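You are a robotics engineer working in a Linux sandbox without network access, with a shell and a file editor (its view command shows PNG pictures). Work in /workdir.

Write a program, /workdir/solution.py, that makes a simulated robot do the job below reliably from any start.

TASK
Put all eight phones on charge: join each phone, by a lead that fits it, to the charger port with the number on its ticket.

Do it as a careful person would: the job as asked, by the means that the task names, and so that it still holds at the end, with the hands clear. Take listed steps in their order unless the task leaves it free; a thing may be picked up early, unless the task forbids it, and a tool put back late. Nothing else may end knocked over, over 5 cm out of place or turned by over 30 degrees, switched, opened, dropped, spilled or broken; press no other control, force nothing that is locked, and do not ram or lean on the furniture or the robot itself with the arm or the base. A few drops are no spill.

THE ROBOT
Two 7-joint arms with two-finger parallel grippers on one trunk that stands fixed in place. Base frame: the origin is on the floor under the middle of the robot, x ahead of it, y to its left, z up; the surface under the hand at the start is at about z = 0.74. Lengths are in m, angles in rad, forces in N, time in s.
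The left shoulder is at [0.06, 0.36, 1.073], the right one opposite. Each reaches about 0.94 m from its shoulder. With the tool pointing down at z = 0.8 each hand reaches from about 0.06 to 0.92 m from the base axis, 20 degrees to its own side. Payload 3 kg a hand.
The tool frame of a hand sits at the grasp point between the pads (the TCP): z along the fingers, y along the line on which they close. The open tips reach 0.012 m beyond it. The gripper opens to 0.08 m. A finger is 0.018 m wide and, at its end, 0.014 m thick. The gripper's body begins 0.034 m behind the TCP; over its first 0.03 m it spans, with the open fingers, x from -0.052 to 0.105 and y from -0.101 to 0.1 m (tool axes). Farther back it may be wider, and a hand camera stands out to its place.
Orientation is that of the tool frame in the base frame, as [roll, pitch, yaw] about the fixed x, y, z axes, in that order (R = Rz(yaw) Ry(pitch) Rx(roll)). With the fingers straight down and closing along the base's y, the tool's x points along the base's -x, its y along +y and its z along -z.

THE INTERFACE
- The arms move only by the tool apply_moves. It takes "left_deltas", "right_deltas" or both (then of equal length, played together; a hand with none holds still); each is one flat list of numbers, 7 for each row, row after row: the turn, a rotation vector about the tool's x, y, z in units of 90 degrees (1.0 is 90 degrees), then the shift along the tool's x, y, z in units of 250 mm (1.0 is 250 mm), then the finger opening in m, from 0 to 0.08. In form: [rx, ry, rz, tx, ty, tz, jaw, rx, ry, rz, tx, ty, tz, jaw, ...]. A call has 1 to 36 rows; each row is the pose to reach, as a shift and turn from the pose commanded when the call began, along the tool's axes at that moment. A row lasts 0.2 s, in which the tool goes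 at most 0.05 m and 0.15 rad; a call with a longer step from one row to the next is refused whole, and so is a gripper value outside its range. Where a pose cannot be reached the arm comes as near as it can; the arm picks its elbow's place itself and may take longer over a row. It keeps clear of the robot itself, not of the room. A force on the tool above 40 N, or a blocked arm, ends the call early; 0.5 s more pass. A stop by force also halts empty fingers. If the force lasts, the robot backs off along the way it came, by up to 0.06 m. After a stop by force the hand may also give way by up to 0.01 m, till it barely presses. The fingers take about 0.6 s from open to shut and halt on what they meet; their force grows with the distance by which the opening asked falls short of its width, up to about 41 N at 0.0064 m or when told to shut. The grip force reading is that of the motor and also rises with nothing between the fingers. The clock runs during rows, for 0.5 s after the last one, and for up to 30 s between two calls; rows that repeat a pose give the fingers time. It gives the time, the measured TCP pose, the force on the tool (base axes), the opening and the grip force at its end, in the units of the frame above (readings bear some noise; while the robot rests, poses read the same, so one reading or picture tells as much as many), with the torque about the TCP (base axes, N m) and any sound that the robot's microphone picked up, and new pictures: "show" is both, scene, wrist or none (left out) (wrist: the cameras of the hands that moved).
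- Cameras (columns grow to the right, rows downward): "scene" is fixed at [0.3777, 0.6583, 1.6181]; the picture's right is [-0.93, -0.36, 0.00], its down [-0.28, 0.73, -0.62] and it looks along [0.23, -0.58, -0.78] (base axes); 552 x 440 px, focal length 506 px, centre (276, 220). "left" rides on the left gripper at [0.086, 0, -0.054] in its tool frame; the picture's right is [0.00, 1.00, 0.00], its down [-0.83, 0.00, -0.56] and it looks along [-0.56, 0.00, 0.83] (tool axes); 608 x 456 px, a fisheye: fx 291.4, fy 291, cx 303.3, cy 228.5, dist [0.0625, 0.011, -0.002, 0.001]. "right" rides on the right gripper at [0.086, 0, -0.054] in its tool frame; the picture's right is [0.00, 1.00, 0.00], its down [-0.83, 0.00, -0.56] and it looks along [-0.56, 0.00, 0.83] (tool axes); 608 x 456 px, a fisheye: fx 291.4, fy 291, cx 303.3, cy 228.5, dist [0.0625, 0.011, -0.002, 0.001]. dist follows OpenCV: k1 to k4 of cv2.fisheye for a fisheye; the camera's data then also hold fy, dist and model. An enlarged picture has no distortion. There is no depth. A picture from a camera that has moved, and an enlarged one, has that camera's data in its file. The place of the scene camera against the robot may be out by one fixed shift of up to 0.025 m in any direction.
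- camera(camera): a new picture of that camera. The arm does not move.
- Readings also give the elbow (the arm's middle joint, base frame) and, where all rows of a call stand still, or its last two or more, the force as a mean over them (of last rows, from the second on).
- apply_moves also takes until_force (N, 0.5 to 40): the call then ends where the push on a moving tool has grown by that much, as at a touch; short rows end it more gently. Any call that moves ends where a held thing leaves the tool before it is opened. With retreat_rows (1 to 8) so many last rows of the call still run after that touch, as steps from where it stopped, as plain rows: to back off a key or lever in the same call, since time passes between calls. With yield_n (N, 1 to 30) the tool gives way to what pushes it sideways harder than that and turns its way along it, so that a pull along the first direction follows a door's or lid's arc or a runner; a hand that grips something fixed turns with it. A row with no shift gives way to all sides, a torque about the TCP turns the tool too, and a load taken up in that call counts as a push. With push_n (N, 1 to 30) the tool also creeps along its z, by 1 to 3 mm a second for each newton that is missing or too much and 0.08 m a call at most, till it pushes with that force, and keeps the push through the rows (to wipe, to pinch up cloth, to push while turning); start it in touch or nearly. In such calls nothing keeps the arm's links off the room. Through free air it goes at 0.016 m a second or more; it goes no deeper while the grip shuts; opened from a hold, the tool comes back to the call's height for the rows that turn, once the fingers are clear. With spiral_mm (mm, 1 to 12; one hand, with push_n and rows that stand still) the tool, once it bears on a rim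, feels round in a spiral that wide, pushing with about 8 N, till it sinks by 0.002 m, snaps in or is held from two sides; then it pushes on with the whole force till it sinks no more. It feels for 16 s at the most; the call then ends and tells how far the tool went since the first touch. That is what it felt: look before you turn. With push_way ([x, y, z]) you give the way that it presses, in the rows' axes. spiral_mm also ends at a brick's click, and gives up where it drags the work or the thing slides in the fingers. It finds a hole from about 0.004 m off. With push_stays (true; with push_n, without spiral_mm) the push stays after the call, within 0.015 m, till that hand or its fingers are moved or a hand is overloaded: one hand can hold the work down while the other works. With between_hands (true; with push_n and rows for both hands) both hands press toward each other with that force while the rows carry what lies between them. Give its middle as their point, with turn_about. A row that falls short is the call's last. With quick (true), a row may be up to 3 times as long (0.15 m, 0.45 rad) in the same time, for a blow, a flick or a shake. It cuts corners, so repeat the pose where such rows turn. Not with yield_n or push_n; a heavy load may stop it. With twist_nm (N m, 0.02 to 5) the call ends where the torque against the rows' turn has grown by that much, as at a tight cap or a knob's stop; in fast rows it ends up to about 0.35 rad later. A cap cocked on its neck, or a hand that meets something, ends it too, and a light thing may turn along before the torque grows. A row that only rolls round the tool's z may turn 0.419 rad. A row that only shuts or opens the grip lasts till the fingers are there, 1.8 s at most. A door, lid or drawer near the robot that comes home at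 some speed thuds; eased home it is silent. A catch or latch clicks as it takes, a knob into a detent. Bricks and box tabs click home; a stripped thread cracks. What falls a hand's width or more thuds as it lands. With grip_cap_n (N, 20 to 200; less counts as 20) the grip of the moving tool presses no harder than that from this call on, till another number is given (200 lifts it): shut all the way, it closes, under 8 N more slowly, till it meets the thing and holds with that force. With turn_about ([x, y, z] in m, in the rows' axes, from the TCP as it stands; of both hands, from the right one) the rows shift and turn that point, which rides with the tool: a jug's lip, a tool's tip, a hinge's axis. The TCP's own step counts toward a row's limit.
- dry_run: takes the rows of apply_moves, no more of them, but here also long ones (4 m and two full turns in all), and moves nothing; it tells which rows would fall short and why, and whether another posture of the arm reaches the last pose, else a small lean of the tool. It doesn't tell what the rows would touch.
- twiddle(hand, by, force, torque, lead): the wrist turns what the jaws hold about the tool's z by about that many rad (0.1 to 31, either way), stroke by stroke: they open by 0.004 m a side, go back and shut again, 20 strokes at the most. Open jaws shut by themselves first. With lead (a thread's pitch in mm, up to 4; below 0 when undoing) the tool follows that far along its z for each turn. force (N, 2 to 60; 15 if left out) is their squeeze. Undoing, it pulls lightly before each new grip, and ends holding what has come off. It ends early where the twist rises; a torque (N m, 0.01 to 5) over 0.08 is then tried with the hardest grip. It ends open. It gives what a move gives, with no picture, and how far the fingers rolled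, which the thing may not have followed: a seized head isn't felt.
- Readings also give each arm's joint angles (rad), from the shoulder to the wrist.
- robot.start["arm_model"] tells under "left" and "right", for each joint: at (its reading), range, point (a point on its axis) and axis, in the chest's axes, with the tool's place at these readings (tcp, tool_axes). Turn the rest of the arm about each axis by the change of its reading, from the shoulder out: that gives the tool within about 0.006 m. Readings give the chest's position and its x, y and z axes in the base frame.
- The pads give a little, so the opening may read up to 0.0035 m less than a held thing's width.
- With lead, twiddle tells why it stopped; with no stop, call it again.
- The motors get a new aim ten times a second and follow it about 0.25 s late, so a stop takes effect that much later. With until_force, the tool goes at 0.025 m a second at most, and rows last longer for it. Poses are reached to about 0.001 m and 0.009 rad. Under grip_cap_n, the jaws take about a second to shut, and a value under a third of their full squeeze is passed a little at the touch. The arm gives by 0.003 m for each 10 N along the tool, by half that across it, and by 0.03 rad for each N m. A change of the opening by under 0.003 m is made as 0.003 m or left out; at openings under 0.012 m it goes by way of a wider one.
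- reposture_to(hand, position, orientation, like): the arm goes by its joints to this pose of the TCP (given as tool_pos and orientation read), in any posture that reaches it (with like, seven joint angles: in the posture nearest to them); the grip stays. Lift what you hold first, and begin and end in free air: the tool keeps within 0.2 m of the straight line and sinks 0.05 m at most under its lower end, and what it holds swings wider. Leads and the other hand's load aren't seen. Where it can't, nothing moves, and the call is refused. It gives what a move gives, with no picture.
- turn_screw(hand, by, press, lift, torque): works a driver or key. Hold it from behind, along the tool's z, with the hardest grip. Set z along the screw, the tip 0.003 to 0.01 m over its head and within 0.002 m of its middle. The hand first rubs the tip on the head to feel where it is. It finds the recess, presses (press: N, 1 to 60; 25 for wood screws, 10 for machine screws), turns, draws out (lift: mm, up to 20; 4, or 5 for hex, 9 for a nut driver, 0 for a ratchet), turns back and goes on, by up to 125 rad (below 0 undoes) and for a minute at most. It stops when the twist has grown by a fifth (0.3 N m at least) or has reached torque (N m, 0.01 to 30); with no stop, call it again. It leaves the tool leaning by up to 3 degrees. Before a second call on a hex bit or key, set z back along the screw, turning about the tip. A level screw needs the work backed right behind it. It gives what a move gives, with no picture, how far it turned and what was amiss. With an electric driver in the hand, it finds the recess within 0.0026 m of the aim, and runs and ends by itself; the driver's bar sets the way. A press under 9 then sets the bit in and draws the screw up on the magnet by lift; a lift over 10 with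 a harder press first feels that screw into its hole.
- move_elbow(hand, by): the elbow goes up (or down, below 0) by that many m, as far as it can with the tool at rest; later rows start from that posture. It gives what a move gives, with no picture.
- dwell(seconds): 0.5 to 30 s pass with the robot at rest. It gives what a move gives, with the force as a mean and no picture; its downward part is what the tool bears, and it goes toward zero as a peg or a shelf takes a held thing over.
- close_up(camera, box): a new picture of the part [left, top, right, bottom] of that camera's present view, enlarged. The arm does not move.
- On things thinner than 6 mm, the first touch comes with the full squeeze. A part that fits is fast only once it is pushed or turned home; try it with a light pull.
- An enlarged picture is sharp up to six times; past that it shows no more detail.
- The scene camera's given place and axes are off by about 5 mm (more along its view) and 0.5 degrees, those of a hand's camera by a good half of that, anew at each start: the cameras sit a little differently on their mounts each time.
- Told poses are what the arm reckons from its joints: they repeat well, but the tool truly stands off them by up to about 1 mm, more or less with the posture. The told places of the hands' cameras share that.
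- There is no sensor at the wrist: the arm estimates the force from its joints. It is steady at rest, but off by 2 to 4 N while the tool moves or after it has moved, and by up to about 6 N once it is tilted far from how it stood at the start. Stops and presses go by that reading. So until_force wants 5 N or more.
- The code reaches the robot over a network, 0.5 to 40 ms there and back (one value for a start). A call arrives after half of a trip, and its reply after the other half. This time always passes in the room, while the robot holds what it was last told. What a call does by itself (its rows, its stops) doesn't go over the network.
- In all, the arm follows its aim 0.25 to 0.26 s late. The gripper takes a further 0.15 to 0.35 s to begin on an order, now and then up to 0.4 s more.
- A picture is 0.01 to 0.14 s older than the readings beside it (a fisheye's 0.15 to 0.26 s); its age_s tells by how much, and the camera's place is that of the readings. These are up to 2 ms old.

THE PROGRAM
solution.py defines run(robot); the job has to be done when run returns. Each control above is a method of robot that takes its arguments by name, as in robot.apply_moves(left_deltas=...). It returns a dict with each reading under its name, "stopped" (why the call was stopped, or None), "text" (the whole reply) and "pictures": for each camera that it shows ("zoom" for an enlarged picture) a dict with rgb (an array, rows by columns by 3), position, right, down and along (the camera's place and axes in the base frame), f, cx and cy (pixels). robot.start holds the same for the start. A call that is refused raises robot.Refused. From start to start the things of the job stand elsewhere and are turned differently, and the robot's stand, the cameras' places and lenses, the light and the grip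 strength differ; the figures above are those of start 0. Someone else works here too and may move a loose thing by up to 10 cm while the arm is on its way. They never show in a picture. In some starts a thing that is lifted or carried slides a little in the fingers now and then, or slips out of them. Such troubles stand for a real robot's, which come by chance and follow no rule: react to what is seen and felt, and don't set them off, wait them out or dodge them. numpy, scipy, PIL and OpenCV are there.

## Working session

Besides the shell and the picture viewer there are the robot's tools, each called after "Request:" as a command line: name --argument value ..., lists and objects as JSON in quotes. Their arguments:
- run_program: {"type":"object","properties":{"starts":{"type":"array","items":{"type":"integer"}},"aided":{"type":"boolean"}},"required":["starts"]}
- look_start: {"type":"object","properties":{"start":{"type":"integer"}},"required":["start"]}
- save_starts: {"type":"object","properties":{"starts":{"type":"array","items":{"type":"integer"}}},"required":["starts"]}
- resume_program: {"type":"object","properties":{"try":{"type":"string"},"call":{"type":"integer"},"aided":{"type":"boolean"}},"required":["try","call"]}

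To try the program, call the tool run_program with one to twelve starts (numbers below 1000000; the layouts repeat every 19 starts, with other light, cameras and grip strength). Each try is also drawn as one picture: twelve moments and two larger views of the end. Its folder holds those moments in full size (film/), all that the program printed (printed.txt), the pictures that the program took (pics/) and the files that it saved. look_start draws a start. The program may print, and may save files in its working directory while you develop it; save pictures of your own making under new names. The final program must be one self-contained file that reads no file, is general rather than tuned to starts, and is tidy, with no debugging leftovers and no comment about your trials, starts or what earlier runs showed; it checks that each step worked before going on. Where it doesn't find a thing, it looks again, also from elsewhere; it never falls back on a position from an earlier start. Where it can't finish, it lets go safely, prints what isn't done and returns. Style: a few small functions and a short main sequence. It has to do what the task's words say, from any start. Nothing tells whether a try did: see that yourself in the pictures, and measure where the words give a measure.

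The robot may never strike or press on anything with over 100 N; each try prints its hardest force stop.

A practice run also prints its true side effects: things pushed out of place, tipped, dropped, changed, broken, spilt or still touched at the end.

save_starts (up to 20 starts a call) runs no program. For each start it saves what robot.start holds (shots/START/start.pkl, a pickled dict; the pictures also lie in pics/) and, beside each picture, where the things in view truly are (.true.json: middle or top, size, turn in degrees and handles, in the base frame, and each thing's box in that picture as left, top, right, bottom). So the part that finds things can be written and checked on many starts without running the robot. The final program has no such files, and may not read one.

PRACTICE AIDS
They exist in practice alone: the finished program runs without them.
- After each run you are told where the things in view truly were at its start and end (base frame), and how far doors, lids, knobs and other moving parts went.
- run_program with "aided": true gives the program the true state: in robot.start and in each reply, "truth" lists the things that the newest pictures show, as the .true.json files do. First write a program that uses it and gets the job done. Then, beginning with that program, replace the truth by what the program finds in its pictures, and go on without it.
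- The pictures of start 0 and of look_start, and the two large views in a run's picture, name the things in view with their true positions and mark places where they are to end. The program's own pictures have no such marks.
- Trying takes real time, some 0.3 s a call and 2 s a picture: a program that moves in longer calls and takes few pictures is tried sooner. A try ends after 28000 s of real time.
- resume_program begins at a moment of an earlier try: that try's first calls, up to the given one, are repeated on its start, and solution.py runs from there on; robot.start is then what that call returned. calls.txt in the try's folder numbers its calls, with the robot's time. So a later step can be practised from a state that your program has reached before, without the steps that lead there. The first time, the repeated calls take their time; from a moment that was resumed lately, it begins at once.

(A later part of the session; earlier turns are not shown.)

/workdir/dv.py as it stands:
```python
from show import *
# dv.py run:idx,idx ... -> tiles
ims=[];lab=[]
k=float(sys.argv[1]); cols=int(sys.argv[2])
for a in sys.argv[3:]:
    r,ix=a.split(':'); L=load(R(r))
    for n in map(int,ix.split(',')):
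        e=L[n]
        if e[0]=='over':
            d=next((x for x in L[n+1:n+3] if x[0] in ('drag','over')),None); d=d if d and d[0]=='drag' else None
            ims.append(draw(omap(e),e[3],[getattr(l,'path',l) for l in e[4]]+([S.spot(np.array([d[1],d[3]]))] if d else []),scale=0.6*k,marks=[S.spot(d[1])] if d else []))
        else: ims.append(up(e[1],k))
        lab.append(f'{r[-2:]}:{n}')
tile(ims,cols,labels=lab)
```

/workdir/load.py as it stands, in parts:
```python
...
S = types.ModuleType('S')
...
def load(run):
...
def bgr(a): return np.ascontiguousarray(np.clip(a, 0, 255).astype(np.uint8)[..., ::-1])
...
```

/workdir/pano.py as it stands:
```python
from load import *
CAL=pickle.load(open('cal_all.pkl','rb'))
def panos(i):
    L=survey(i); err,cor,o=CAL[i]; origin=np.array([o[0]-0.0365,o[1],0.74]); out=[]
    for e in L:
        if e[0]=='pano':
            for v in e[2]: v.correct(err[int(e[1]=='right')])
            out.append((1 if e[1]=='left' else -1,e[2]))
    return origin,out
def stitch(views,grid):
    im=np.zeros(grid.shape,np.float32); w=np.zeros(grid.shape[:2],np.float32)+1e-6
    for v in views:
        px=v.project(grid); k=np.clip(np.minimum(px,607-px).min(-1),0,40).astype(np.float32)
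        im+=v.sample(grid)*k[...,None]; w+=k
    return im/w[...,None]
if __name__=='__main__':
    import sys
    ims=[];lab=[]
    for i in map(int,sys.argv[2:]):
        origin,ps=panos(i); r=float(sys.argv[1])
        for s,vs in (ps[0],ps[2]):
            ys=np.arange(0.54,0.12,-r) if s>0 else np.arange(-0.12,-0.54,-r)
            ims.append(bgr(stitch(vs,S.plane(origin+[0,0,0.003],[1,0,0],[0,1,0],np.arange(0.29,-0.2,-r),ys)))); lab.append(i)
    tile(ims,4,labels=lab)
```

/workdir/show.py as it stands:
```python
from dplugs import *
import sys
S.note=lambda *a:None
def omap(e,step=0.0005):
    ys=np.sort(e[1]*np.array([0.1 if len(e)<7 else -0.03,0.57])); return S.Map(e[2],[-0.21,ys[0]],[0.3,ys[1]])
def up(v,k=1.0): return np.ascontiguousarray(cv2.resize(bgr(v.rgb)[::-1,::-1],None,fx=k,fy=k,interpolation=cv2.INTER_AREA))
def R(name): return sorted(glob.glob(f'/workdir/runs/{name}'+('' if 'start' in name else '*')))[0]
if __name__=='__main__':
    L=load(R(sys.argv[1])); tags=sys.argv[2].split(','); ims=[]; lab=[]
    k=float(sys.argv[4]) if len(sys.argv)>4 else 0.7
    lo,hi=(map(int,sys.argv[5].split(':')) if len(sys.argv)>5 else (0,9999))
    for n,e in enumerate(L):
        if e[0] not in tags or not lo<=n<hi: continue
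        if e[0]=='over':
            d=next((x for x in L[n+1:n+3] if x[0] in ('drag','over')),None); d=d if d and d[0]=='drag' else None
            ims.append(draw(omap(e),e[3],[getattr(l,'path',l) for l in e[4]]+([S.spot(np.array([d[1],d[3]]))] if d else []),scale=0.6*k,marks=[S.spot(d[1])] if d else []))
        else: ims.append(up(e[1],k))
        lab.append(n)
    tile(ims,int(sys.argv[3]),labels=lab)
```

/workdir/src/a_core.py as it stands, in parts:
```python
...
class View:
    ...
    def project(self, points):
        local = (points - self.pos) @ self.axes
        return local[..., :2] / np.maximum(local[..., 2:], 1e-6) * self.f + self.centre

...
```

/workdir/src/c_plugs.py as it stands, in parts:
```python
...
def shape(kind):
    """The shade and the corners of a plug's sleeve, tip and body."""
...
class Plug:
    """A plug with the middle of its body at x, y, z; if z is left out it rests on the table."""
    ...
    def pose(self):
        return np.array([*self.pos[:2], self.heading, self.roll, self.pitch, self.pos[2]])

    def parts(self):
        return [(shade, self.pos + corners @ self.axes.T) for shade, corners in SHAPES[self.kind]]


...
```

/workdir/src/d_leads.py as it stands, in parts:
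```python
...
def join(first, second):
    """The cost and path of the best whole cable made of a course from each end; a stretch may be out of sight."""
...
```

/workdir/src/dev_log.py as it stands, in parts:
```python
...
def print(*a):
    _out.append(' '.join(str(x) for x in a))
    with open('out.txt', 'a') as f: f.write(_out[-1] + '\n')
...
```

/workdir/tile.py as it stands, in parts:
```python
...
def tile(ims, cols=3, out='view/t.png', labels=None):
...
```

View /workdir/view/t.png

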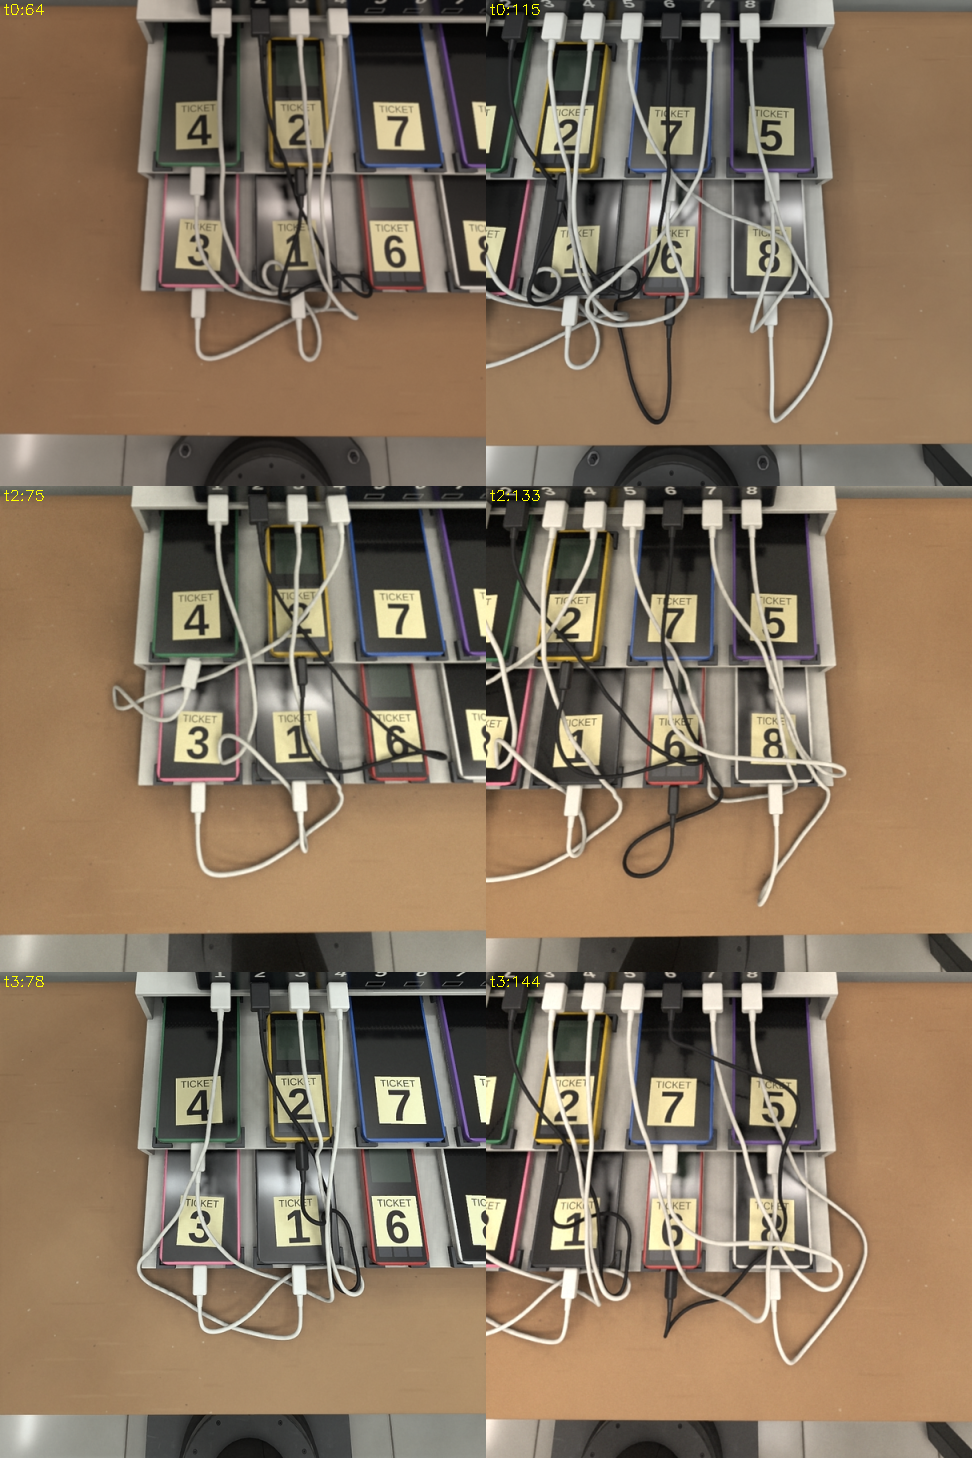

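```bash
cd /workdir; grep -n "check" runs/026_start2/out.txt; python - <<'E'
from show import *
ims=[];lab=[]
L=load(R('026_start2'))
print([(n,e[0]) for n,e in enumerate(L) if n<80])
for n,e in enumerate(L):
    if n in (18,19) or (e[0]=='check' and n<70 and e[2][2]<0.1) : ims.append(up(e[1],0.8)); lab.append(f'{n}{e[0]}')
tile(ims,3,labels=lab)
E
```

```text
162:check 4 0 True 0.0 [ 0.    -0.005 -0.005]
163:check 4 1 True 0.21 [ 0.     -0.005   0.0026]
164:check 3 0 True 0.0 [ 0.    -0.005 -0.005]
165:check 3 1 True 0.13 [ 0.     -0.0015  0.0046]
166:check 1 0 True 0.0 [ 0.    -0.005 -0.005]
167:check 1 1 True 0.35 [0.    0.005 0.005]
168:check 2 0 True 0.09 [ 0.     -0.0001  0.005 ]
169:check 2 1 True 0.26 [0.     0.002  0.0037]
281:check 5 0 True 0.0 [ 0.    -0.005 -0.005]
282:check 5 1 True 0.03 [0.    0.005 0.003]
283:check 8 0 True 0.0 [ 0.    -0.005 -0.005]
284:check 8 1 True 0.06 [0.     0.0047 0.0032]
285:check 6 0 True 0.05 [0.     0.0001 0.005 ]
286:check 6 1 True 0.17 [ 0.     -0.0002  0.005 ]
287:check 7 0 True 0.0 [ 0.    -0.005 -0.005]
288:check 7 1 True 0.2 [ 0.     -0.0034 -0.005 ]
[(0, 'phone'), (1, 'phone'), (2, 'phone'), (3, 'phone'), (4, 'over'), (5, 'pair'), (6, 'port'), (7, 'done'), (8, 'over'), (9, 'pair'), (10, 'port'), (11, 'done'), (12, 'over'), (13, 'pair'), (14, 'port'), (15, 'done'), (16, 'over'), (17, 'pair'), (18, 'port'), (19, 'done'), (20, 'over'), (21, 'drag'), (22, 'over'), (23, 'over'), (24, 'pair'), (25, 'port'), (26, 'done'), (27, 'over'), (28, 'g'), (29, 'over'), (30, 'pair'), (31, 'port'), (32, 'done'), (33, 'over'), (34, 'g'), (35, 'over'), (36, 'drag'), (37, 'over'), (38, 'over'), (39, 'drag'), (40, 'over'), (41, 'pair'), (42, 'g'), (43, 'g'), (44, 'port'), (45, 'done'), (46, 'over'), (47, 'drag'), (48, 'over'), (49, 'over'),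 (50, 'drag'), (51, 'over'), (52, 'pair'), (53, 'g'), (54, 'g'), (55, 'port'), (56, 'done'), (57, 'over'), (58, 'pair'), (59, 'port'), (60, 'done'), (61, 'over'), (62, 'pair'), (63, 'g'), (64, 'g'), (65, 'port'), (66, 'done'), (67, 'check'), (68, 'check'), (69, 'check'), (70, 'check'), (71, 'check'), (72, 'check'), (73, 'check'), (74, 'check'), (75, 'rackview'), (76, 'phone'), (77, 'phone'), (78, 'phone'), (79, 'phone')]
```

View /workdir/view/t.png

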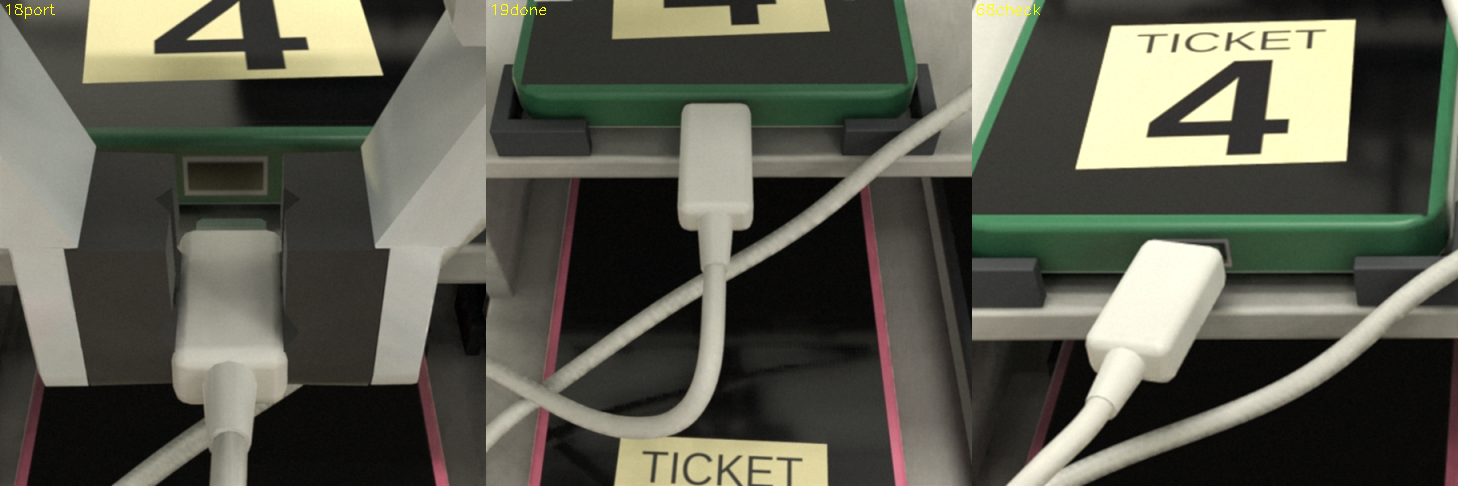

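```bash
cd /workdir; python - <<'E'
from show import *
ims=[];lab=[]
L=load(R('026_start2'))
for n,e in enumerate(L):
    if e[0]=='over' and 19<n<62:
        m=omap(e); im=m.rgb[200:900,150:900]
        ims.append(np.ascontiguousarray(cv2.resize(bgr(np.uint8(np.clip(im,0,255)))[::-1,::-1],None,fx=.5,fy=.5,interpolation=cv2.INTER_AREA))); lab.append(n)
tile(ims,4,labels=lab)
E
grep -n "heard\|pop" runs/026_start2/calls.txt | head -40
```

```text
(no output)
```

View /workdir/view/t.png

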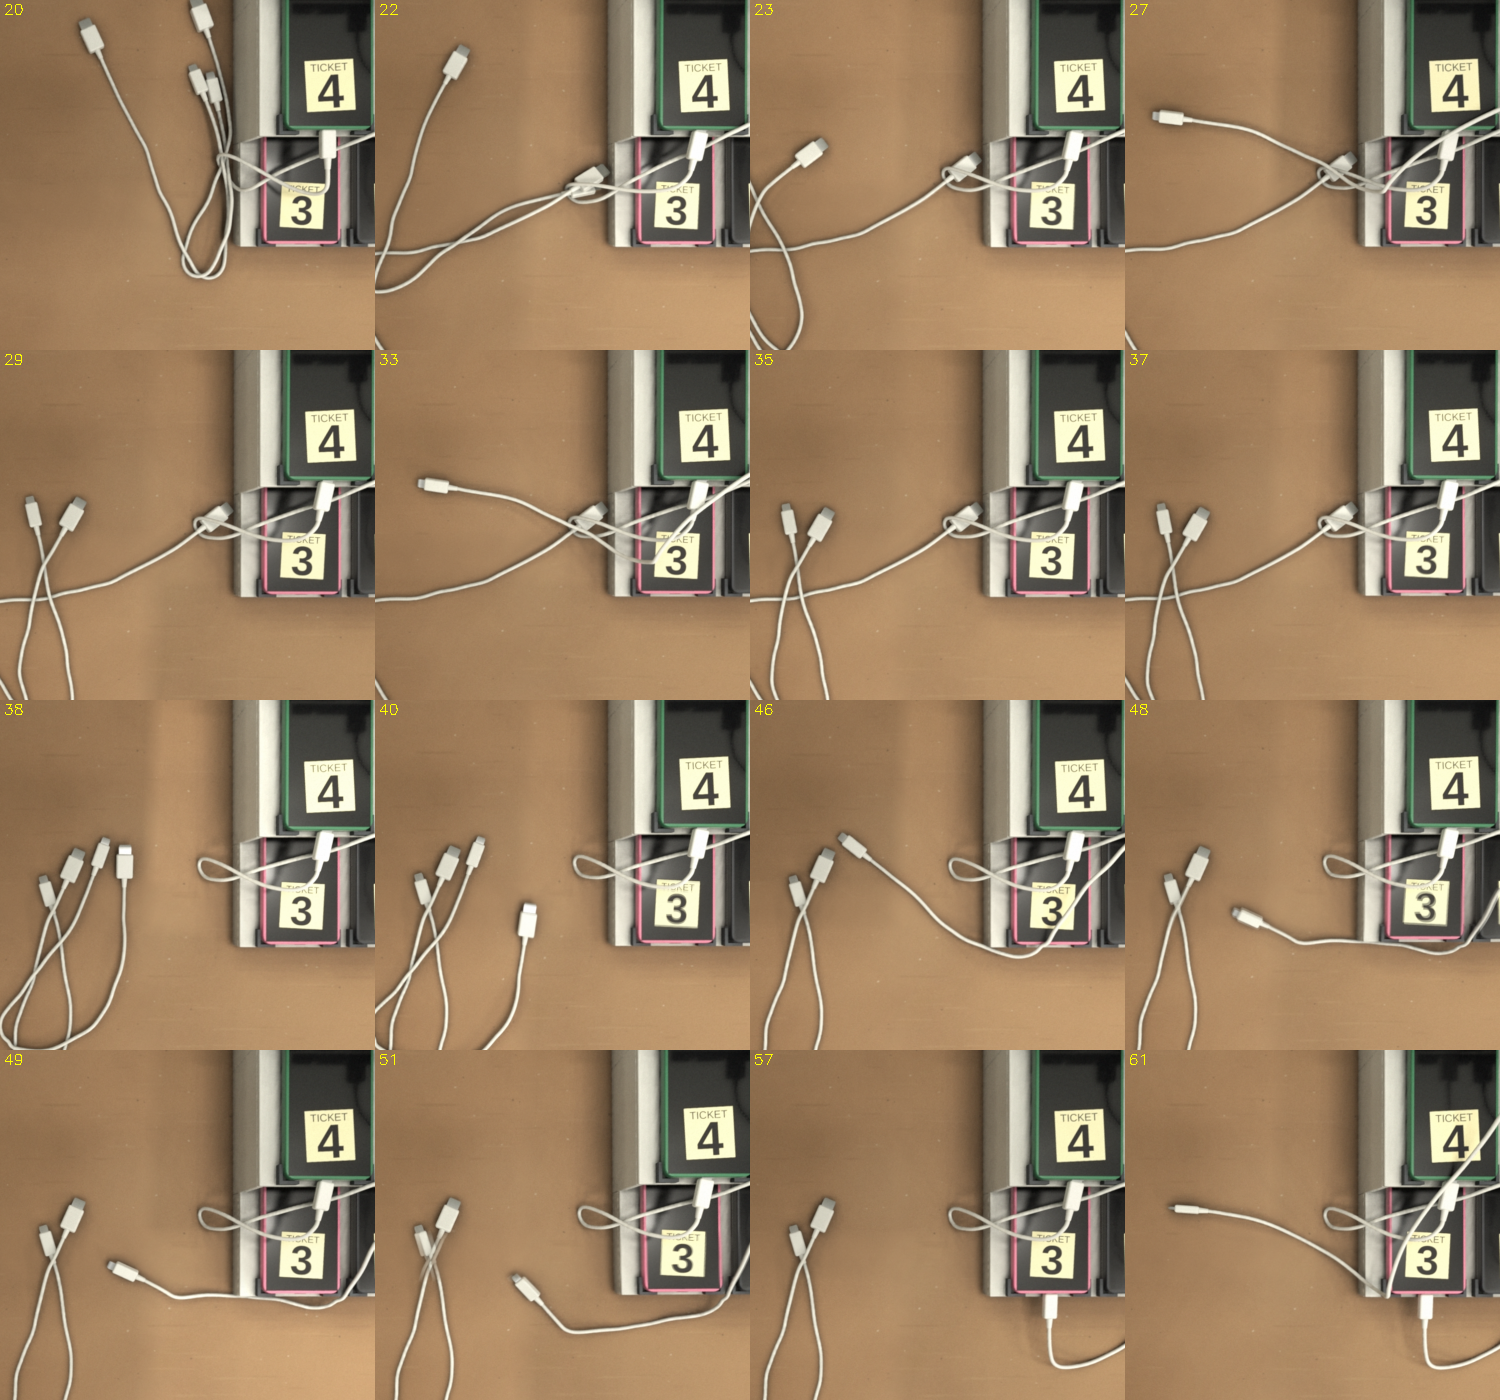

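```bash
cd /workdir
python - <<'E'
import re,glob
for d in sorted(glob.glob('runs/026_*')):
    kind=None; out=[]
    for l in open(d+'/out.txt'):
        if l.startswith('close'): kind=l.split()[1][0]; row=None
        if ' port ' in l and l.startswith('#'): pl=re.findall(r'\[([^\]]*)\]',l)[0].split(); row=f"{l.split()[0]} {kind} ({pl[1]},{pl[2]})"; out.append(row)
        if l.startswith('push'):
            a=re.findall(r'\[([^\]]*)\]',l); out[-1]+=f" {a[0].split()[0]}mm {a[1].split()[0]}N"+('S' if 'snap' in l else '')
        if l.startswith('== in'): out[-1]+=' IN'+l.split()[2]
    print(d); print(' | '.join(o for o in out if ' A ' not in o)); print('  A:',' '.join(o.split(')')[1] for o in out if ' A ' in o))
E
```

```text
runs/026_start0
#14 C (-0.1,-4.5) 7.7mm -5.NS IN4 | #30 C (0.1,0.) 8.3mm -1.NS IN3 | #38 r (4.9,-5.) 8.2mm -4.N 8.1mm -2.N | #44 r (0.5,0.1) 10.5mm -0.NS IN2 | #54 C (-0.,0.1) 8.2mm -3.NS IN1 | #77 C (0.2,-0.) 6.6mm -4.NS IN5 | #87 C (0.4,-0.5) 6.7mm -3.NS IN8 | #95 C (-0.1,0.1) 5.6mm -4.NS IN7 | #105 r (0.3,0.2) 7.9mm 1.NS IN6
  A:  8.6mm -3.NS IN4  9.mm -3.NS IN3  9.1mm -3.NS IN2  8.8mm -4.NS IN1  8.7mm 1.NS IN5  10.4mm -3.NS IN8  9.5mm -1.NS IN7  9.1mm -1.NS IN6
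runs/026_start19
#16 C (-0.1,-0.1) 7.5mm -3.NS IN4 | #54 C (-0.,0.2) 8.2mm -1.NS IN5 | #66 C (-2.6,0.3) 7.8mm -1.NS IN8 | #76 r (-0.2,-0.1) 11.1mm 0.NS IN6 | #84 C (-0.2,0.7) 8.7mm -4.NS IN7
  A:  8.9mm -5.NS IN4  9.1mm -4.NS IN5  9.9mm -0.NS IN8  9.7mm -5.NS IN6  9.7mm -3.NS IN7
runs/026_start2
#10 r (0.2,0.2) 9.5mm -4.NS IN2 | #18 C (0.,0.5) 7.3mm -4.NS IN4 | #55 C (-0.3,0.) 6.2mm -4.NS IN3 | #65 C (-0.2,-0.1) 7.7mm -3.NS IN1 | #88 C (0.2,0.3) 9.mm -1.NS IN5 | #103 C (0.2,-0.2) 8.3mm -5.NS IN8 | #113 r (-0.3,-0.) 11.2mm -2.NS IN6 | #123 C (0.9,-4.5) 8.3mm -4.NS IN7
  A:  9.6mm -4.NS IN2  8.8mm -6.NS IN4  10.mm -3.NS IN3  9.4mm -5.NS IN3  12.4mm -1.NS IN3  10.4mm -4.NS IN1  8.6mm -5.NS IN5  1.4mm -3.N 5.mm 0.N  9.6mm -6.NS IN8  9.3mm -4.NS IN6  8.9mm -4.NS IN7
runs/026_start3
#10 C (0.,0.) 8.2mm -2.NS IN4 | #24 C (0.1,-0.3) 7.1mm -4.NS IN3 | #32 r (0.1,0.4) 7.4mm -4.N 7.4mm -1.N | #36 r (0.5,0.) 6.3mm -1.N 7.mm -1.N | #42 r (-0.4,-0.1) 6.4mm -0.N 7.1mm -2.N | #48 r (4.1,-2.9) 6.5mm 1.N 6.9mm -1.N | #56 r (0.3,0.1) 10.mm -1.NS IN2 | #68 C (-0.2,-0.1) 5.8mm -2.NS IN1 | #89 C (-0.6,-0.1) 6.7mm -1.NS IN5 | #101 C (0.3,-0.) 6.3mm -4.NS IN8 | #115 C (-0.,0.4) 6.4mm -1.NS IN7 | #134 r (0.2,0.2) 9.8mm 0.NS IN6
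  A:  8.5mm -4.NS IN4  8.mm -5.NS IN3  9.mm -1.NS IN2  8.6mm -4.NS IN1  10.2mm -1.NS IN5  9.7mm -2.NS IN8  8.9mm 0.NS IN7  7.8mm -2.NS IN6  9.5mm -2.NS IN6
runs/026_start5
#10 C (-0.2,-0.1) 7.2mm -2.NS IN4 | #25 C (-0.1,0.2) 6.6mm -2.NS IN5 | #33 C (0.1,0.5) 7.2mm -1.NS IN8
  A:  8.6mm -3.NS IN4  9.mm -4.NS IN5  9.4mm -1.NS IN8  3.3mm -3.N 3.3mm -2.N  9.8mm -3.NS IN7
runs/026_start7
#10 C (1.1,0.3) 6.2mm -4.NS IN4 | #18 r (-0.2,0.6) 21.3mm -2.N 21.mm -2.N | #22 r (1.3,-1.9) 11.3mm -5.N 11.2mm 1.N | #32 r (2.2,2.4) 20.7mm -3.N 21.5mm -3.N | #36 r (4.3,4.8) 11.5mm -3.N 11.5mm -2.N | #40 r (4.2,4.3) 10.7mm -5.N 10.7mm -2.N | #46 r (0.5,3.) 21.1mm -1.N 21.mm -1.N | #50 r (4.9,5.) 11.5mm -3.N 11.4mm -1.N | #75 C (-0.2,-0.1) 8.5mm -4.NS IN5 | #83 C (0.1,0.2) 8.5mm -2.NS IN8 | #97 r (0.3,0.) 10.8mm 0.NS IN6 | #107 C (-0.2,-0.5) 8.2mm -3.NS IN7
  A:  8.7mm -5.NS IN4  7.8mm -5.NS IN2  9.2mm -3.NS IN5  8.9mm -2.NS IN8  8.7mm -2.NS IN6  9.2mm -1.NS IN7
```

```bash
cd /workdir; cat load.py dplugs.py tile.py; cat > dport.py <<'E'
from show import *
def held(e):
    _, view, kind, pos, axes, middle, port = e
    return S.Plug(kind, *(pos + axes @ middle)[:2], 0, 0, 0, (pos + axes @ middle)[2])
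def over(e, k=0.6, plug=None):
    view=e[1]; im=bgr(view.rgb).copy(); p=plug or held(e)
    for shade,c in p.parts():
        cv2.polylines(im,[cv2.convexHull(np.int32(view.project(c)*16))],True,(0,0,255),1,cv2.LINE_AA,shift=4)
    im=im[::-1,::-1]; h,w=im.shape[:2]; im=im[int(h*.15):,int(w*.25):int(w*.75)]
    return np.ascontiguousarray(cv2.resize(im,None,fx=k,fy=k,interpolation=cv2.INTER_AREA))
if __name__=='__main__':
    ims=[];lab=[]
    for a in sys.argv[3:]:
        r,ix=a.split(':'); L=load(R(r))
        for n in map(int,ix.split(',')): ims.append(over(L[n],float(sys.argv[1]))); lab.append(f'{r[-2:]}:{n}')
    tile(ims,int(sys.argv[2]),labels=lab)
E
python dport.py 0.85 7 026_start7:18,22,32,36,40,97,10 026_start2:92,96,10,113,44,55,88 026_start5:62,10,21 026_start19:54,76 026_start3:56,101
```

```text
import pickle, glob, cv2, numpy as np, types, os
from tile import tile
np.set_printoptions(precision=4, suppress=True, linewidth=170)
S = types.ModuleType('S')
for f in sorted(glob.glob('/workdir/src/[a-h]_*.py')):
    exec(compile(open(f).read(), f, 'exec'), S.__dict__)
S.note=lambda *a:None
class LazyView(S.View):
    def __init__(self): pass
    def __getattr__(self, k):
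        if k == 'rgb':
            self.rgb = np.ascontiguousarray(cv2.imread(self.path)[:, :, ::-1]); return self.rgb
        raise AttributeError(k)
def load(run):
    run = glob.glob(run)[0] if not os.path.isdir(run) else run
    zs = sorted(glob.glob(run + '/pics/*_zoom.png'), key=lambda f: int(os.path.basename(f).split('_')[0]))
    class U(pickle.Unpickler):
        def persistent_load(self, pid):
            if pid[0] == 'view':
                v = LazyView(); v.__dict__.update(pid[1]); v.path = zs[v.index] if v.index < len(zs) else None; return v
            if pid[0] == 'lead': return S.Lead(*pid[1])
            if pid[0] == 'phone': return pid[1]
            if pid[0] == 'kind': return S.KINDS[pid[1]%4]
            o = object.__new__(getattr(S, pid[1])); o.__dict__.update(pid[2])
            if pid[1]=='Plug' and 'roll' not in o.__dict__: o.roll=o.pitch=0.
            return o
    return U(open(run + '/log.pkl', 'rb')).load()
def bgr(a): return np.ascontiguousarray(np.clip(a, 0, 255).astype(np.uint8)[..., ::-1])
def survey(i): return load(glob.glob(f'/workdir/runs/00[678]_start{i}')[0])
from pano import *
import time
def mask_fingers(m):
    m.odds[:,(m.grid[...,0]>0.19)&(abs(m.grid[...,1])>0.41)]=-0.3
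    return m
def old_map(i,k,step=0.0005):
    o,ps=panos(i); s,vs=ps[k]
    for v in vs: v.pos=v.pos-o
    return mask_fingers(S.Map(vs,[-0.2,0.12 if s>0 else -0.54],[0.3,0.54 if s>0 else -0.12]))
def draw(m,plugs=(),paths=(),scale=0.5,marks=()):
    im=bgr(m.rgb)
    for p in plugs:
        for sh,c in p.parts():
            cv2.polylines(im,[cv2.convexHull(np.int32(m.cells(c)[:,::-1]*16))],True,{'A':(0,0,255),'C':(0,255,0),'round':(255,255,0)}[p.kind.name],max(1,int(0.8/scale)),cv2.LINE_AA,4)
    for k,q in enumerate(paths):
        cv2.polylines(im,[np.int32((q[:,:2]-m.low)[:,::-1]/m.step*16)],False,[(0,0,255),(0,200,0),(255,0,0),(255,0,255),(0,255,255),(255,255,0)][k%6],max(1,int(0.8/scale)),cv2.LINE_AA,4)
    for q in marks: cv2.circle(im,tuple(int(a) for a in (np.array(q[:2])-m.low)[::-1]/m.step),int(4/scale),(0,255,255),max(1,int(1/scale)))
    im=np.ascontiguousarray(cv2.resize(im,None,fx=scale,fy=scale,interpolation=cv2.INTER_AREA)[::-1,::-1])
    for p in plugs:
        r,c=m.cells(p.pos)*scale; cv2.putText(im,'%.1f'%getattr(p,'score',0),(int(im.shape[1]-c+10),int(im.shape[0]-r)),0,0.4,(0,255,255),1)
    return im
if __name__=='__main__':
    import sys
    ims=[]
    for i in map(int,sys.argv[1:]):
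        for k in (0,2):
            t=time.time(); m=old_map(i,k); ps=m.plugs(); print(i,k,len(ps),round(time.time()-t,1),' '.join(p.kind.name[0]+'%.1f'%p.score for p in ps)); ims.append(draw(m,ps))
    tile(ims,4)
import sys, cv2, numpy as np
def tile(ims, cols=3, out='view/t.png', labels=None):
    h=max(i.shape[0] for i in ims); w=max(i.shape[1] for i in ims)
    rows=(len(ims)+cols-1)//cols
    o=np.zeros((rows*h,cols*w,3),np.uint8)
    for k,i in enumerate(ims):
        if i.ndim==2: i=np.dstack([i]*3)
        y,x=k//cols*h,k%cols*w
        o[y:y+i.shape[0],x:x+i.shape[1]]=i
        if labels: cv2.putText(o,str(labels[k]),(x+3,y+14),0,0.5,(0,255,255),1)
    cv2.imwrite(out,o)
if __name__=='__main__':
    cols=int(sys.argv[1]); fs=sys.argv[2:]
    tile([cv2.imread(f) for f in fs],cols,labels=[f.split('/')[-1] for f in fs])
```

View /workdir/view/t.png

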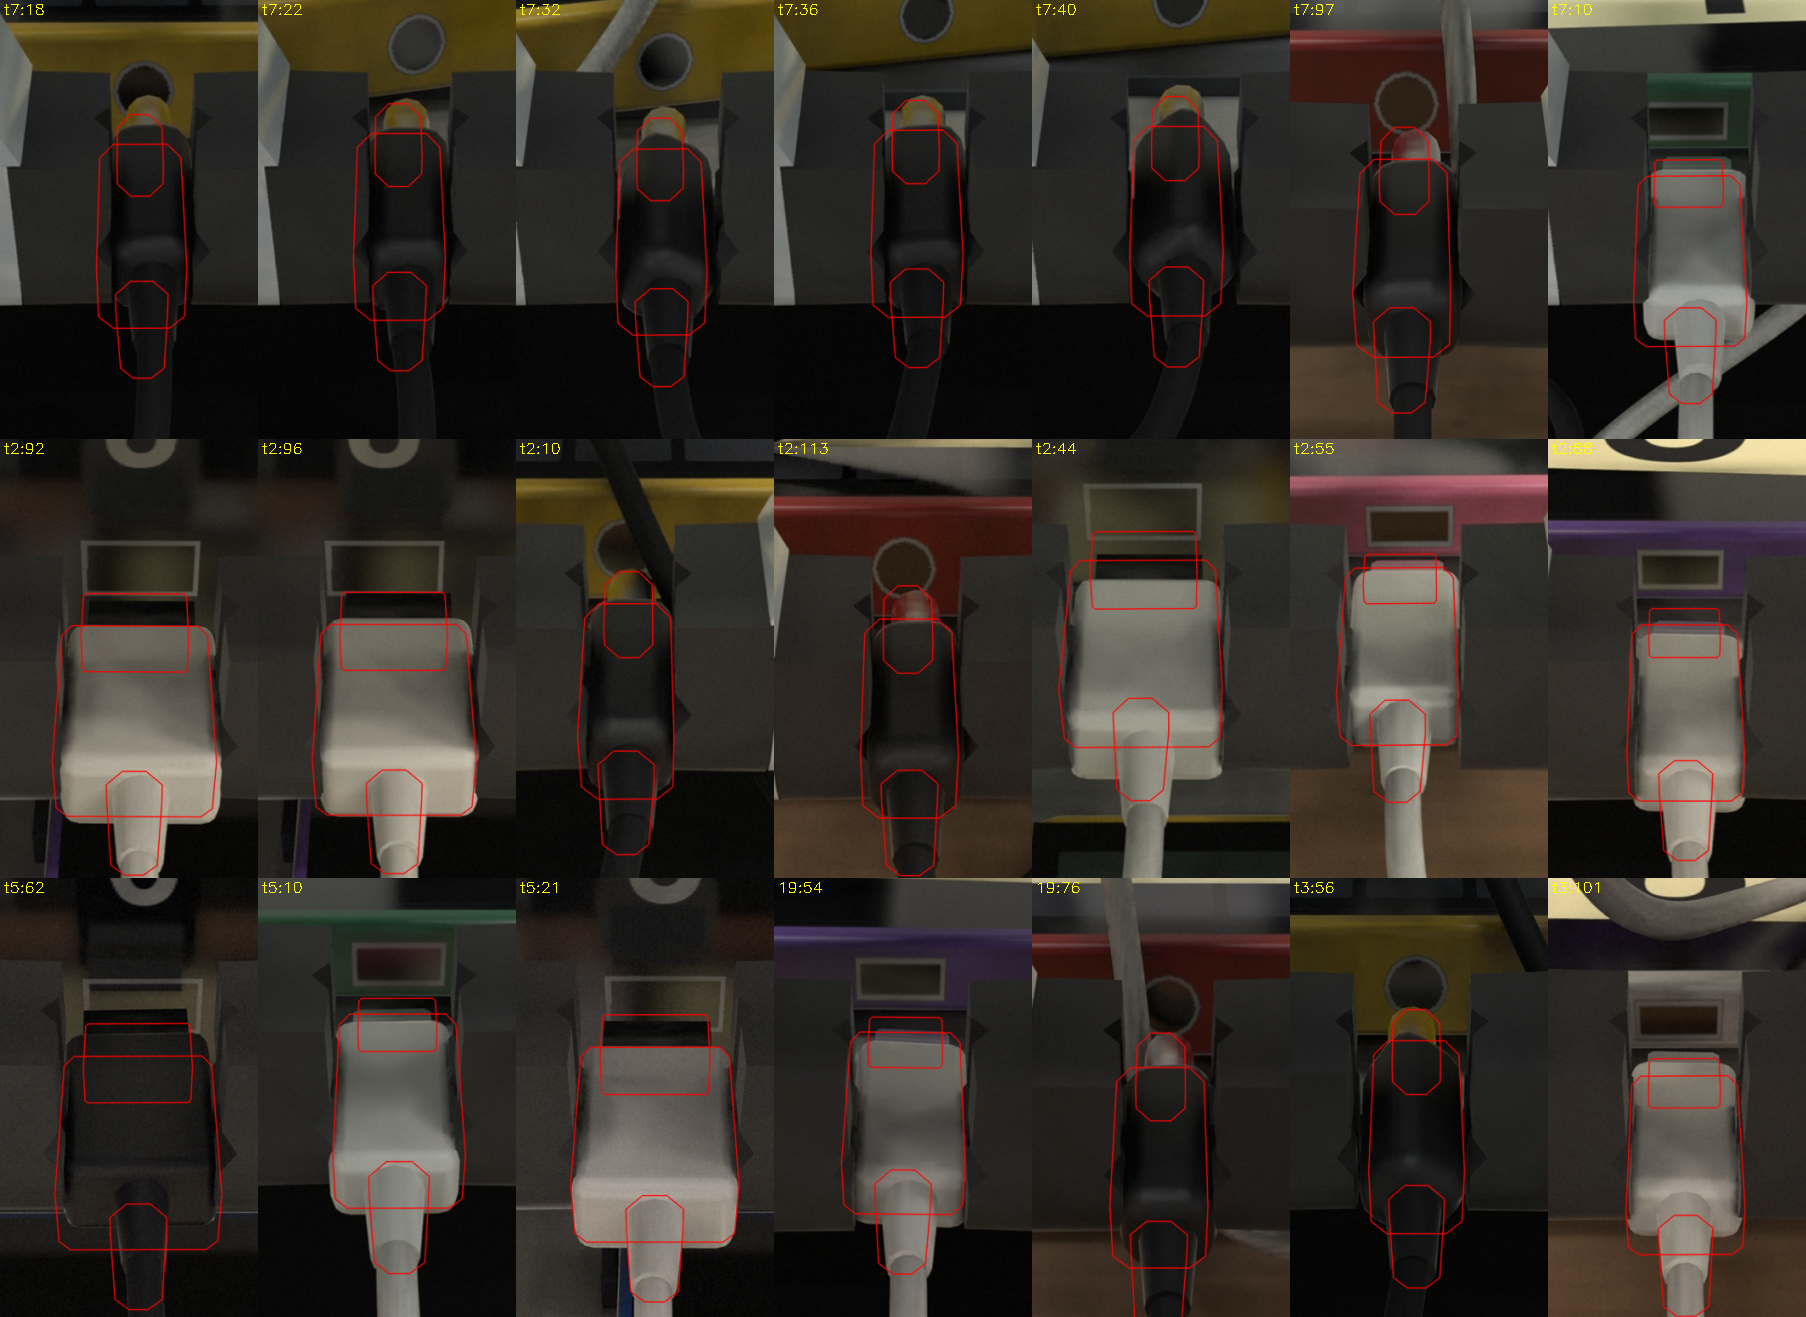

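```bash
cd /workdir; cat > dpairs.py <<'E'
from show import *
def ov(view,p,k,half=0.028):
    im=bgr(view.rgb).copy()
    for shade,c in p.parts():
        cv2.polylines(im,[cv2.convexHull(np.int32(view.project(c)*16))],True,(0,0,255),1,cv2.LINE_AA,shift=4)
    c=view.project(p.pos); r=int(half*view.f/np.linalg.norm(p.pos-view.pos))
    im=cv2.getRectSubPix(im,(2*r,2*r),tuple(map(float,c)))[::-1,::-1]
    return np.ascontiguousarray(cv2.resize(im,(k,k),interpolation=cv2.INTER_AREA))
if __name__=='__main__':
    ims=[];lab=[]
    for a in sys.argv[3:]:
        r,ix=a.split(':'); L=load(R(r))
        for n in map(int,ix.split(',')):
            e=L[n]
            for v in e[1:3]: ims.append(ov(v,e[4],int(sys.argv[1]))); lab.append(f'{r[-2:]}:{n}')
            print(r,n,e[4].pose(),e[4].low)
    tile(ims,int(sys.argv[2]),labels=lab)
E
python dpairs.py 330 4 026_start7:17,96 026_start5:61 026_start2:91; sed -n '/#16/,/#20/p' runs/026_start7/out.txt;  sed -n '/#60/,/#64/p' runs/026_start5/out.txt; sed -n '/#90/,/#94/p' runs/026_start2/out.txt
```

```text
026_start7 17 [ 0.1376  0.3224  1.2075  1.5646 -0.2036  0.0068] 0.0005701094656528714
026_start7 96 [ 0.0492 -0.3273 -0.8592  0.1713 -0.0017  0.0052] 4.994536108209047e-05
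026_start5 61 [ 0.0607 -0.2316 -0.0659  0.0162 -0.0193  0.0043] 0.00016532984857909033
026_start2 91 [ 0.1671 -0.4048 -0.2861  0.037  -0.0099  0.0044] -0.00039561631682348726
#16 leads 172 [('AC', 2), ('AC', 0), ('A*r', 18)] 5
choices [9.0, 13.0, -9.0]
way grip ['grip', 'grip', 'fetch'] 0 [0.1379 0.3226 0.0047] 1.25
close round 1 at [0.1376 0.3224 0.0068] d [-0.3 -0.2  2.1] hd 1.21 yaw 1.25 roll 1.56 pitch -0.20 low 0.6 score 0.29 [0.29, 0.29]
down [-0.1 -0.7  2.4] False depth 4.7
width 8.6 of 9.4
#18 port [ 0.  -0.2  0.6] 0.15 [-8.9  0.3  0. ] 0.0086
push False [21.3  0.3  0. ] [-2. -2.  1.] []
push False [21.  -0.9 -0.3] [-2. -0.  2.] []
the round plug did not snap in
put (0.05+0.36j) 1.0 0.0
  !! 217.7 left [0.0504 0.3599 0.1801] None ['heard: thud']
#20 leads 221 [('AC', 1), ('AC', 0), ('A*r', 23)] 5
#60 leads 656 [('Ar', 20)] 3
choices [3.0]
way grip ['grip', 'pull', 'grip', 'pull', 'fetch'] 2 [ 0.0605 -0.2298  0.004 ] -0.07
close A 1 at [ 0.0607 -0.2316  0.0043] d [ 0.2 -1.8  0.3] hd -0.07 yaw 0.41 roll 0.02 pitch -0.02 low 0.2 score 0.53 [0.52, 0.53, 0.53, 0.53]
down [0.4 0.3 0.4] False depth 3.6
width 15.2 of 16.1
#62 port [ 0.  -0.1 -0.9] 0.31 [-9.  -0.3  0.3] 0.0152
push True [ 3.3 -0.5  0.2] [-3. -1. -1.] ['heard: thud']
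push True [ 3.3 -0.5  0. ] [-2. -3.  2.] ['heard: thud']
the A plug did not snap in
put (0.08-0.42j) 0.0 0.0
#64 leads 700 [('A!C!', 24), ('Ar', 8)] 3
#90 leads 897 [('AC', -3), ('AC', -4), ('Ar', -4)] 6
choices [0.0, 1.0, 1.7]
way grip ['grip', 'grip', 'fetch'] 0 [ 0.1665 -0.4055  0.004 ] -0.29
close A 0 at [ 0.1671 -0.4048  0.0044] d [0.7 0.7 0.4] hd -0.29 yaw -0.29 roll 0.04 pitch -0.01 low -0.4 score 0.93 [0.93, 0.93, 0.93, 0.71]
down [-0.   0.8  0.3] False depth 3.7
width 15.0 of 16.2
#92 port [ 0.   0.4 -0.1] 0.51 [-9.5  1.1  0.3] 0.015
push True [ 1.4 -0.4 -0. ] [-3. -1. -1.] []
push True [5.  1.1 0.1] [ 0.  3. -1.] []
the A plug did not snap in
put (-0.04-0.27j) 0.0 0.0
#94 leads 944 [('AC', -3), ('AC', 17), ('Ar', -4)] 6
```

View /workdir/view/t.png

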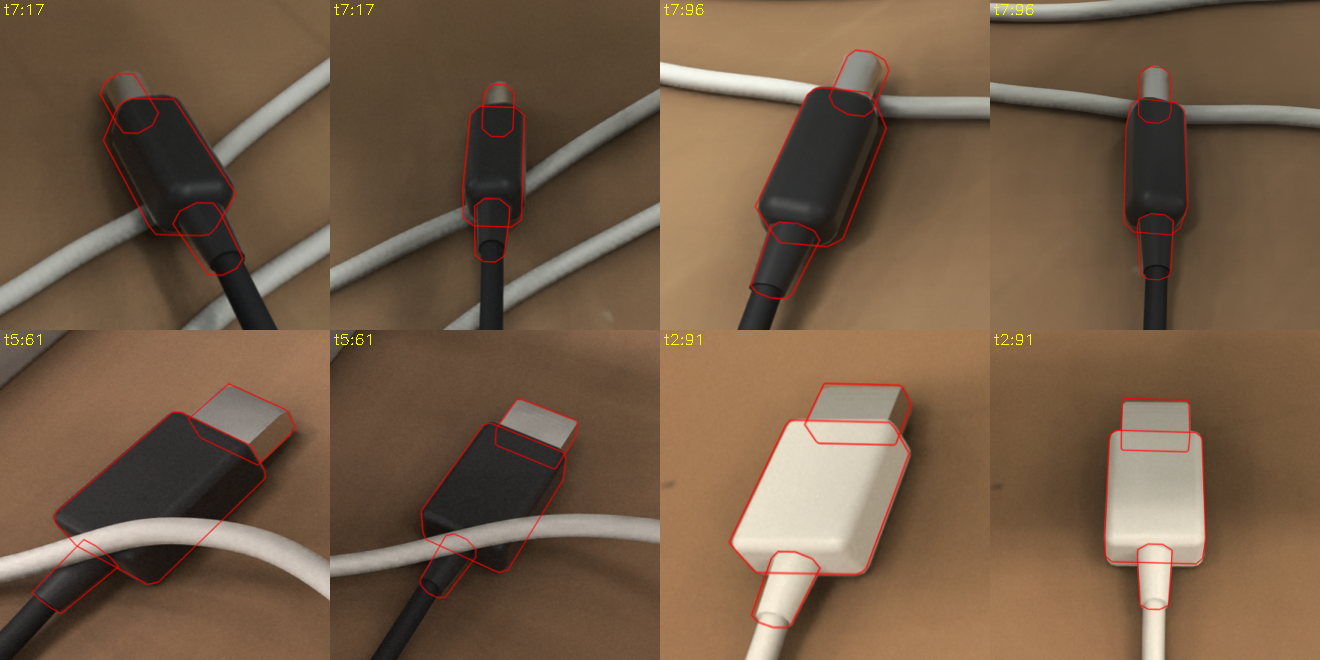

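```bash
cd /workdir; python dv.py 0.55 4 026_start19:4,10,18,28,29,31,36,40; cat ik.py; python - <<'E'
import pickle,glob,numpy as np
for d in sorted(glob.glob('runs/026_*')):
    st,_=pickle.load(open(d+'/state.pkl','rb')); print(d, st[0][0].round(3))
E
head -c 600 runs/026_start5/calls.txt; grep -n "reposture" runs/026_start5/calls.txt | head
```

```text
from pano import *
from scipy.spatial.transform import Rotation as Ro
def model(i,name):
    st=pickle.load(open(f'/workdir/shots/{i}/start.pkl','rb')); m=dict(st['arm_model'][name]); m['joints']=[{k:m[k][j] for k in('at','range','point','axis')} for j in range(7)]; return st,m
def fk(st,m,q):
    J=m['joints'] if isinstance(m,dict) and 'joints' in m else m
    R=np.eye(3); p=np.zeros(3)
    for j,a in zip(J,q):
        r=Ro.from_rotvec(np.array(j['axis'])*(a-j['at'])).as_matrix(); pt=np.array(j['point'])
        p=p+R@(pt-r@pt); R=R@r
    C=np.array(st['chest axes']).T
    return np.array(st['chest position'])+C@(p+R@np.array(m['tcp'])), C@R@np.array(m['tool_axes']).T
def ik(st,m,pos,axes,q0=None):
    J=m['joints']; lo,hi=np.array([j['range'] for j in J]).T; q0=np.array([j['at'] for j in J]) if q0 is None else q0
    def f(q):
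        p,R=fk(st,m,q); return np.r_[p-pos,0.2*Ro.from_matrix(R@axes.T).as_rotvec(),1e-4*(q-q0)]
    r=S.least_squares(f,q0,bounds=(lo+.03,hi-.03)); return np.linalg.norm(r.fun[:6]),r.x
if __name__=='__main__':
    st,m=model(0,'left'); print(fk(st,m,m['at']),st['left_tool_pos']); print([j['range'] for j in m['joints']])
    for i in range(19):
        o=CAL[i][2]; o=np.array([o[0]-0.0365,o[1],0.74]); out=[]
        for name,s in(('left',1),('right',-1)):
            st,m=model(i,name)
            for P in([0.212,s*0.016,0.144],[0.212,s*0.048,0.144],[0.26,s*0.3,0.0125]):
                for pitch in (0,5,10,15,20,25,30):
                    e,q=ik(st,m,o+P,S.tool_axes(0,np.radians(pitch)))
                    if e<3e-4 and q[3]>0.55: break
                out.append(f'{pitch:2d}({q[3]:.2f})')
        print(i,o[:2],*out)
runs/026_start0 [ 0.525 -0.024  0.74 ]
runs/026_start19 [ 0.524 -0.026  0.74 ]
runs/026_start2 [ 0.374 -0.025  0.74 ]
runs/026_start3 [ 0.475 -0.074  0.74 ]
runs/026_start5 [ 0.426 -0.025  0.74 ]
runs/026_start7 [ 0.575 -0.025  0.74 ]
1 1.5 s apply_moves
2 3.9 s apply_moves
3 3.9 s close_up
4 5.9 s apply_moves
5 6.0 s close_up
6 8.7 s apply_moves
7 8.7 s close_up
8 11.5 s apply_moves
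9 11.5 s close_up
10 14.2 s apply_moves
11 14.3 s close_up
12 16.8 s apply_moves
13 16.9 s close_up
14 18.8 s apply_moves
15 18.8 s close_up
16 19.8 s apply_moves
17 22.7 s apply_moves
18 26.0 s apply_moves
19 26.0 s close_up
20 28.8 s apply_moves
21 28.8 s close_up
22 31.6 s apply_moves
23 31.6 s close_up
24 34.3 s apply_moves
25 34.4 s close_up
26 36.9 s apply_moves
27 36.9 s close_up
28 38.9 s apply_moves
29 38.9 s close_up
30 39.9 s apply_m363:363 463.5 s reposture_to
380:380 490.7 s reposture_to
```

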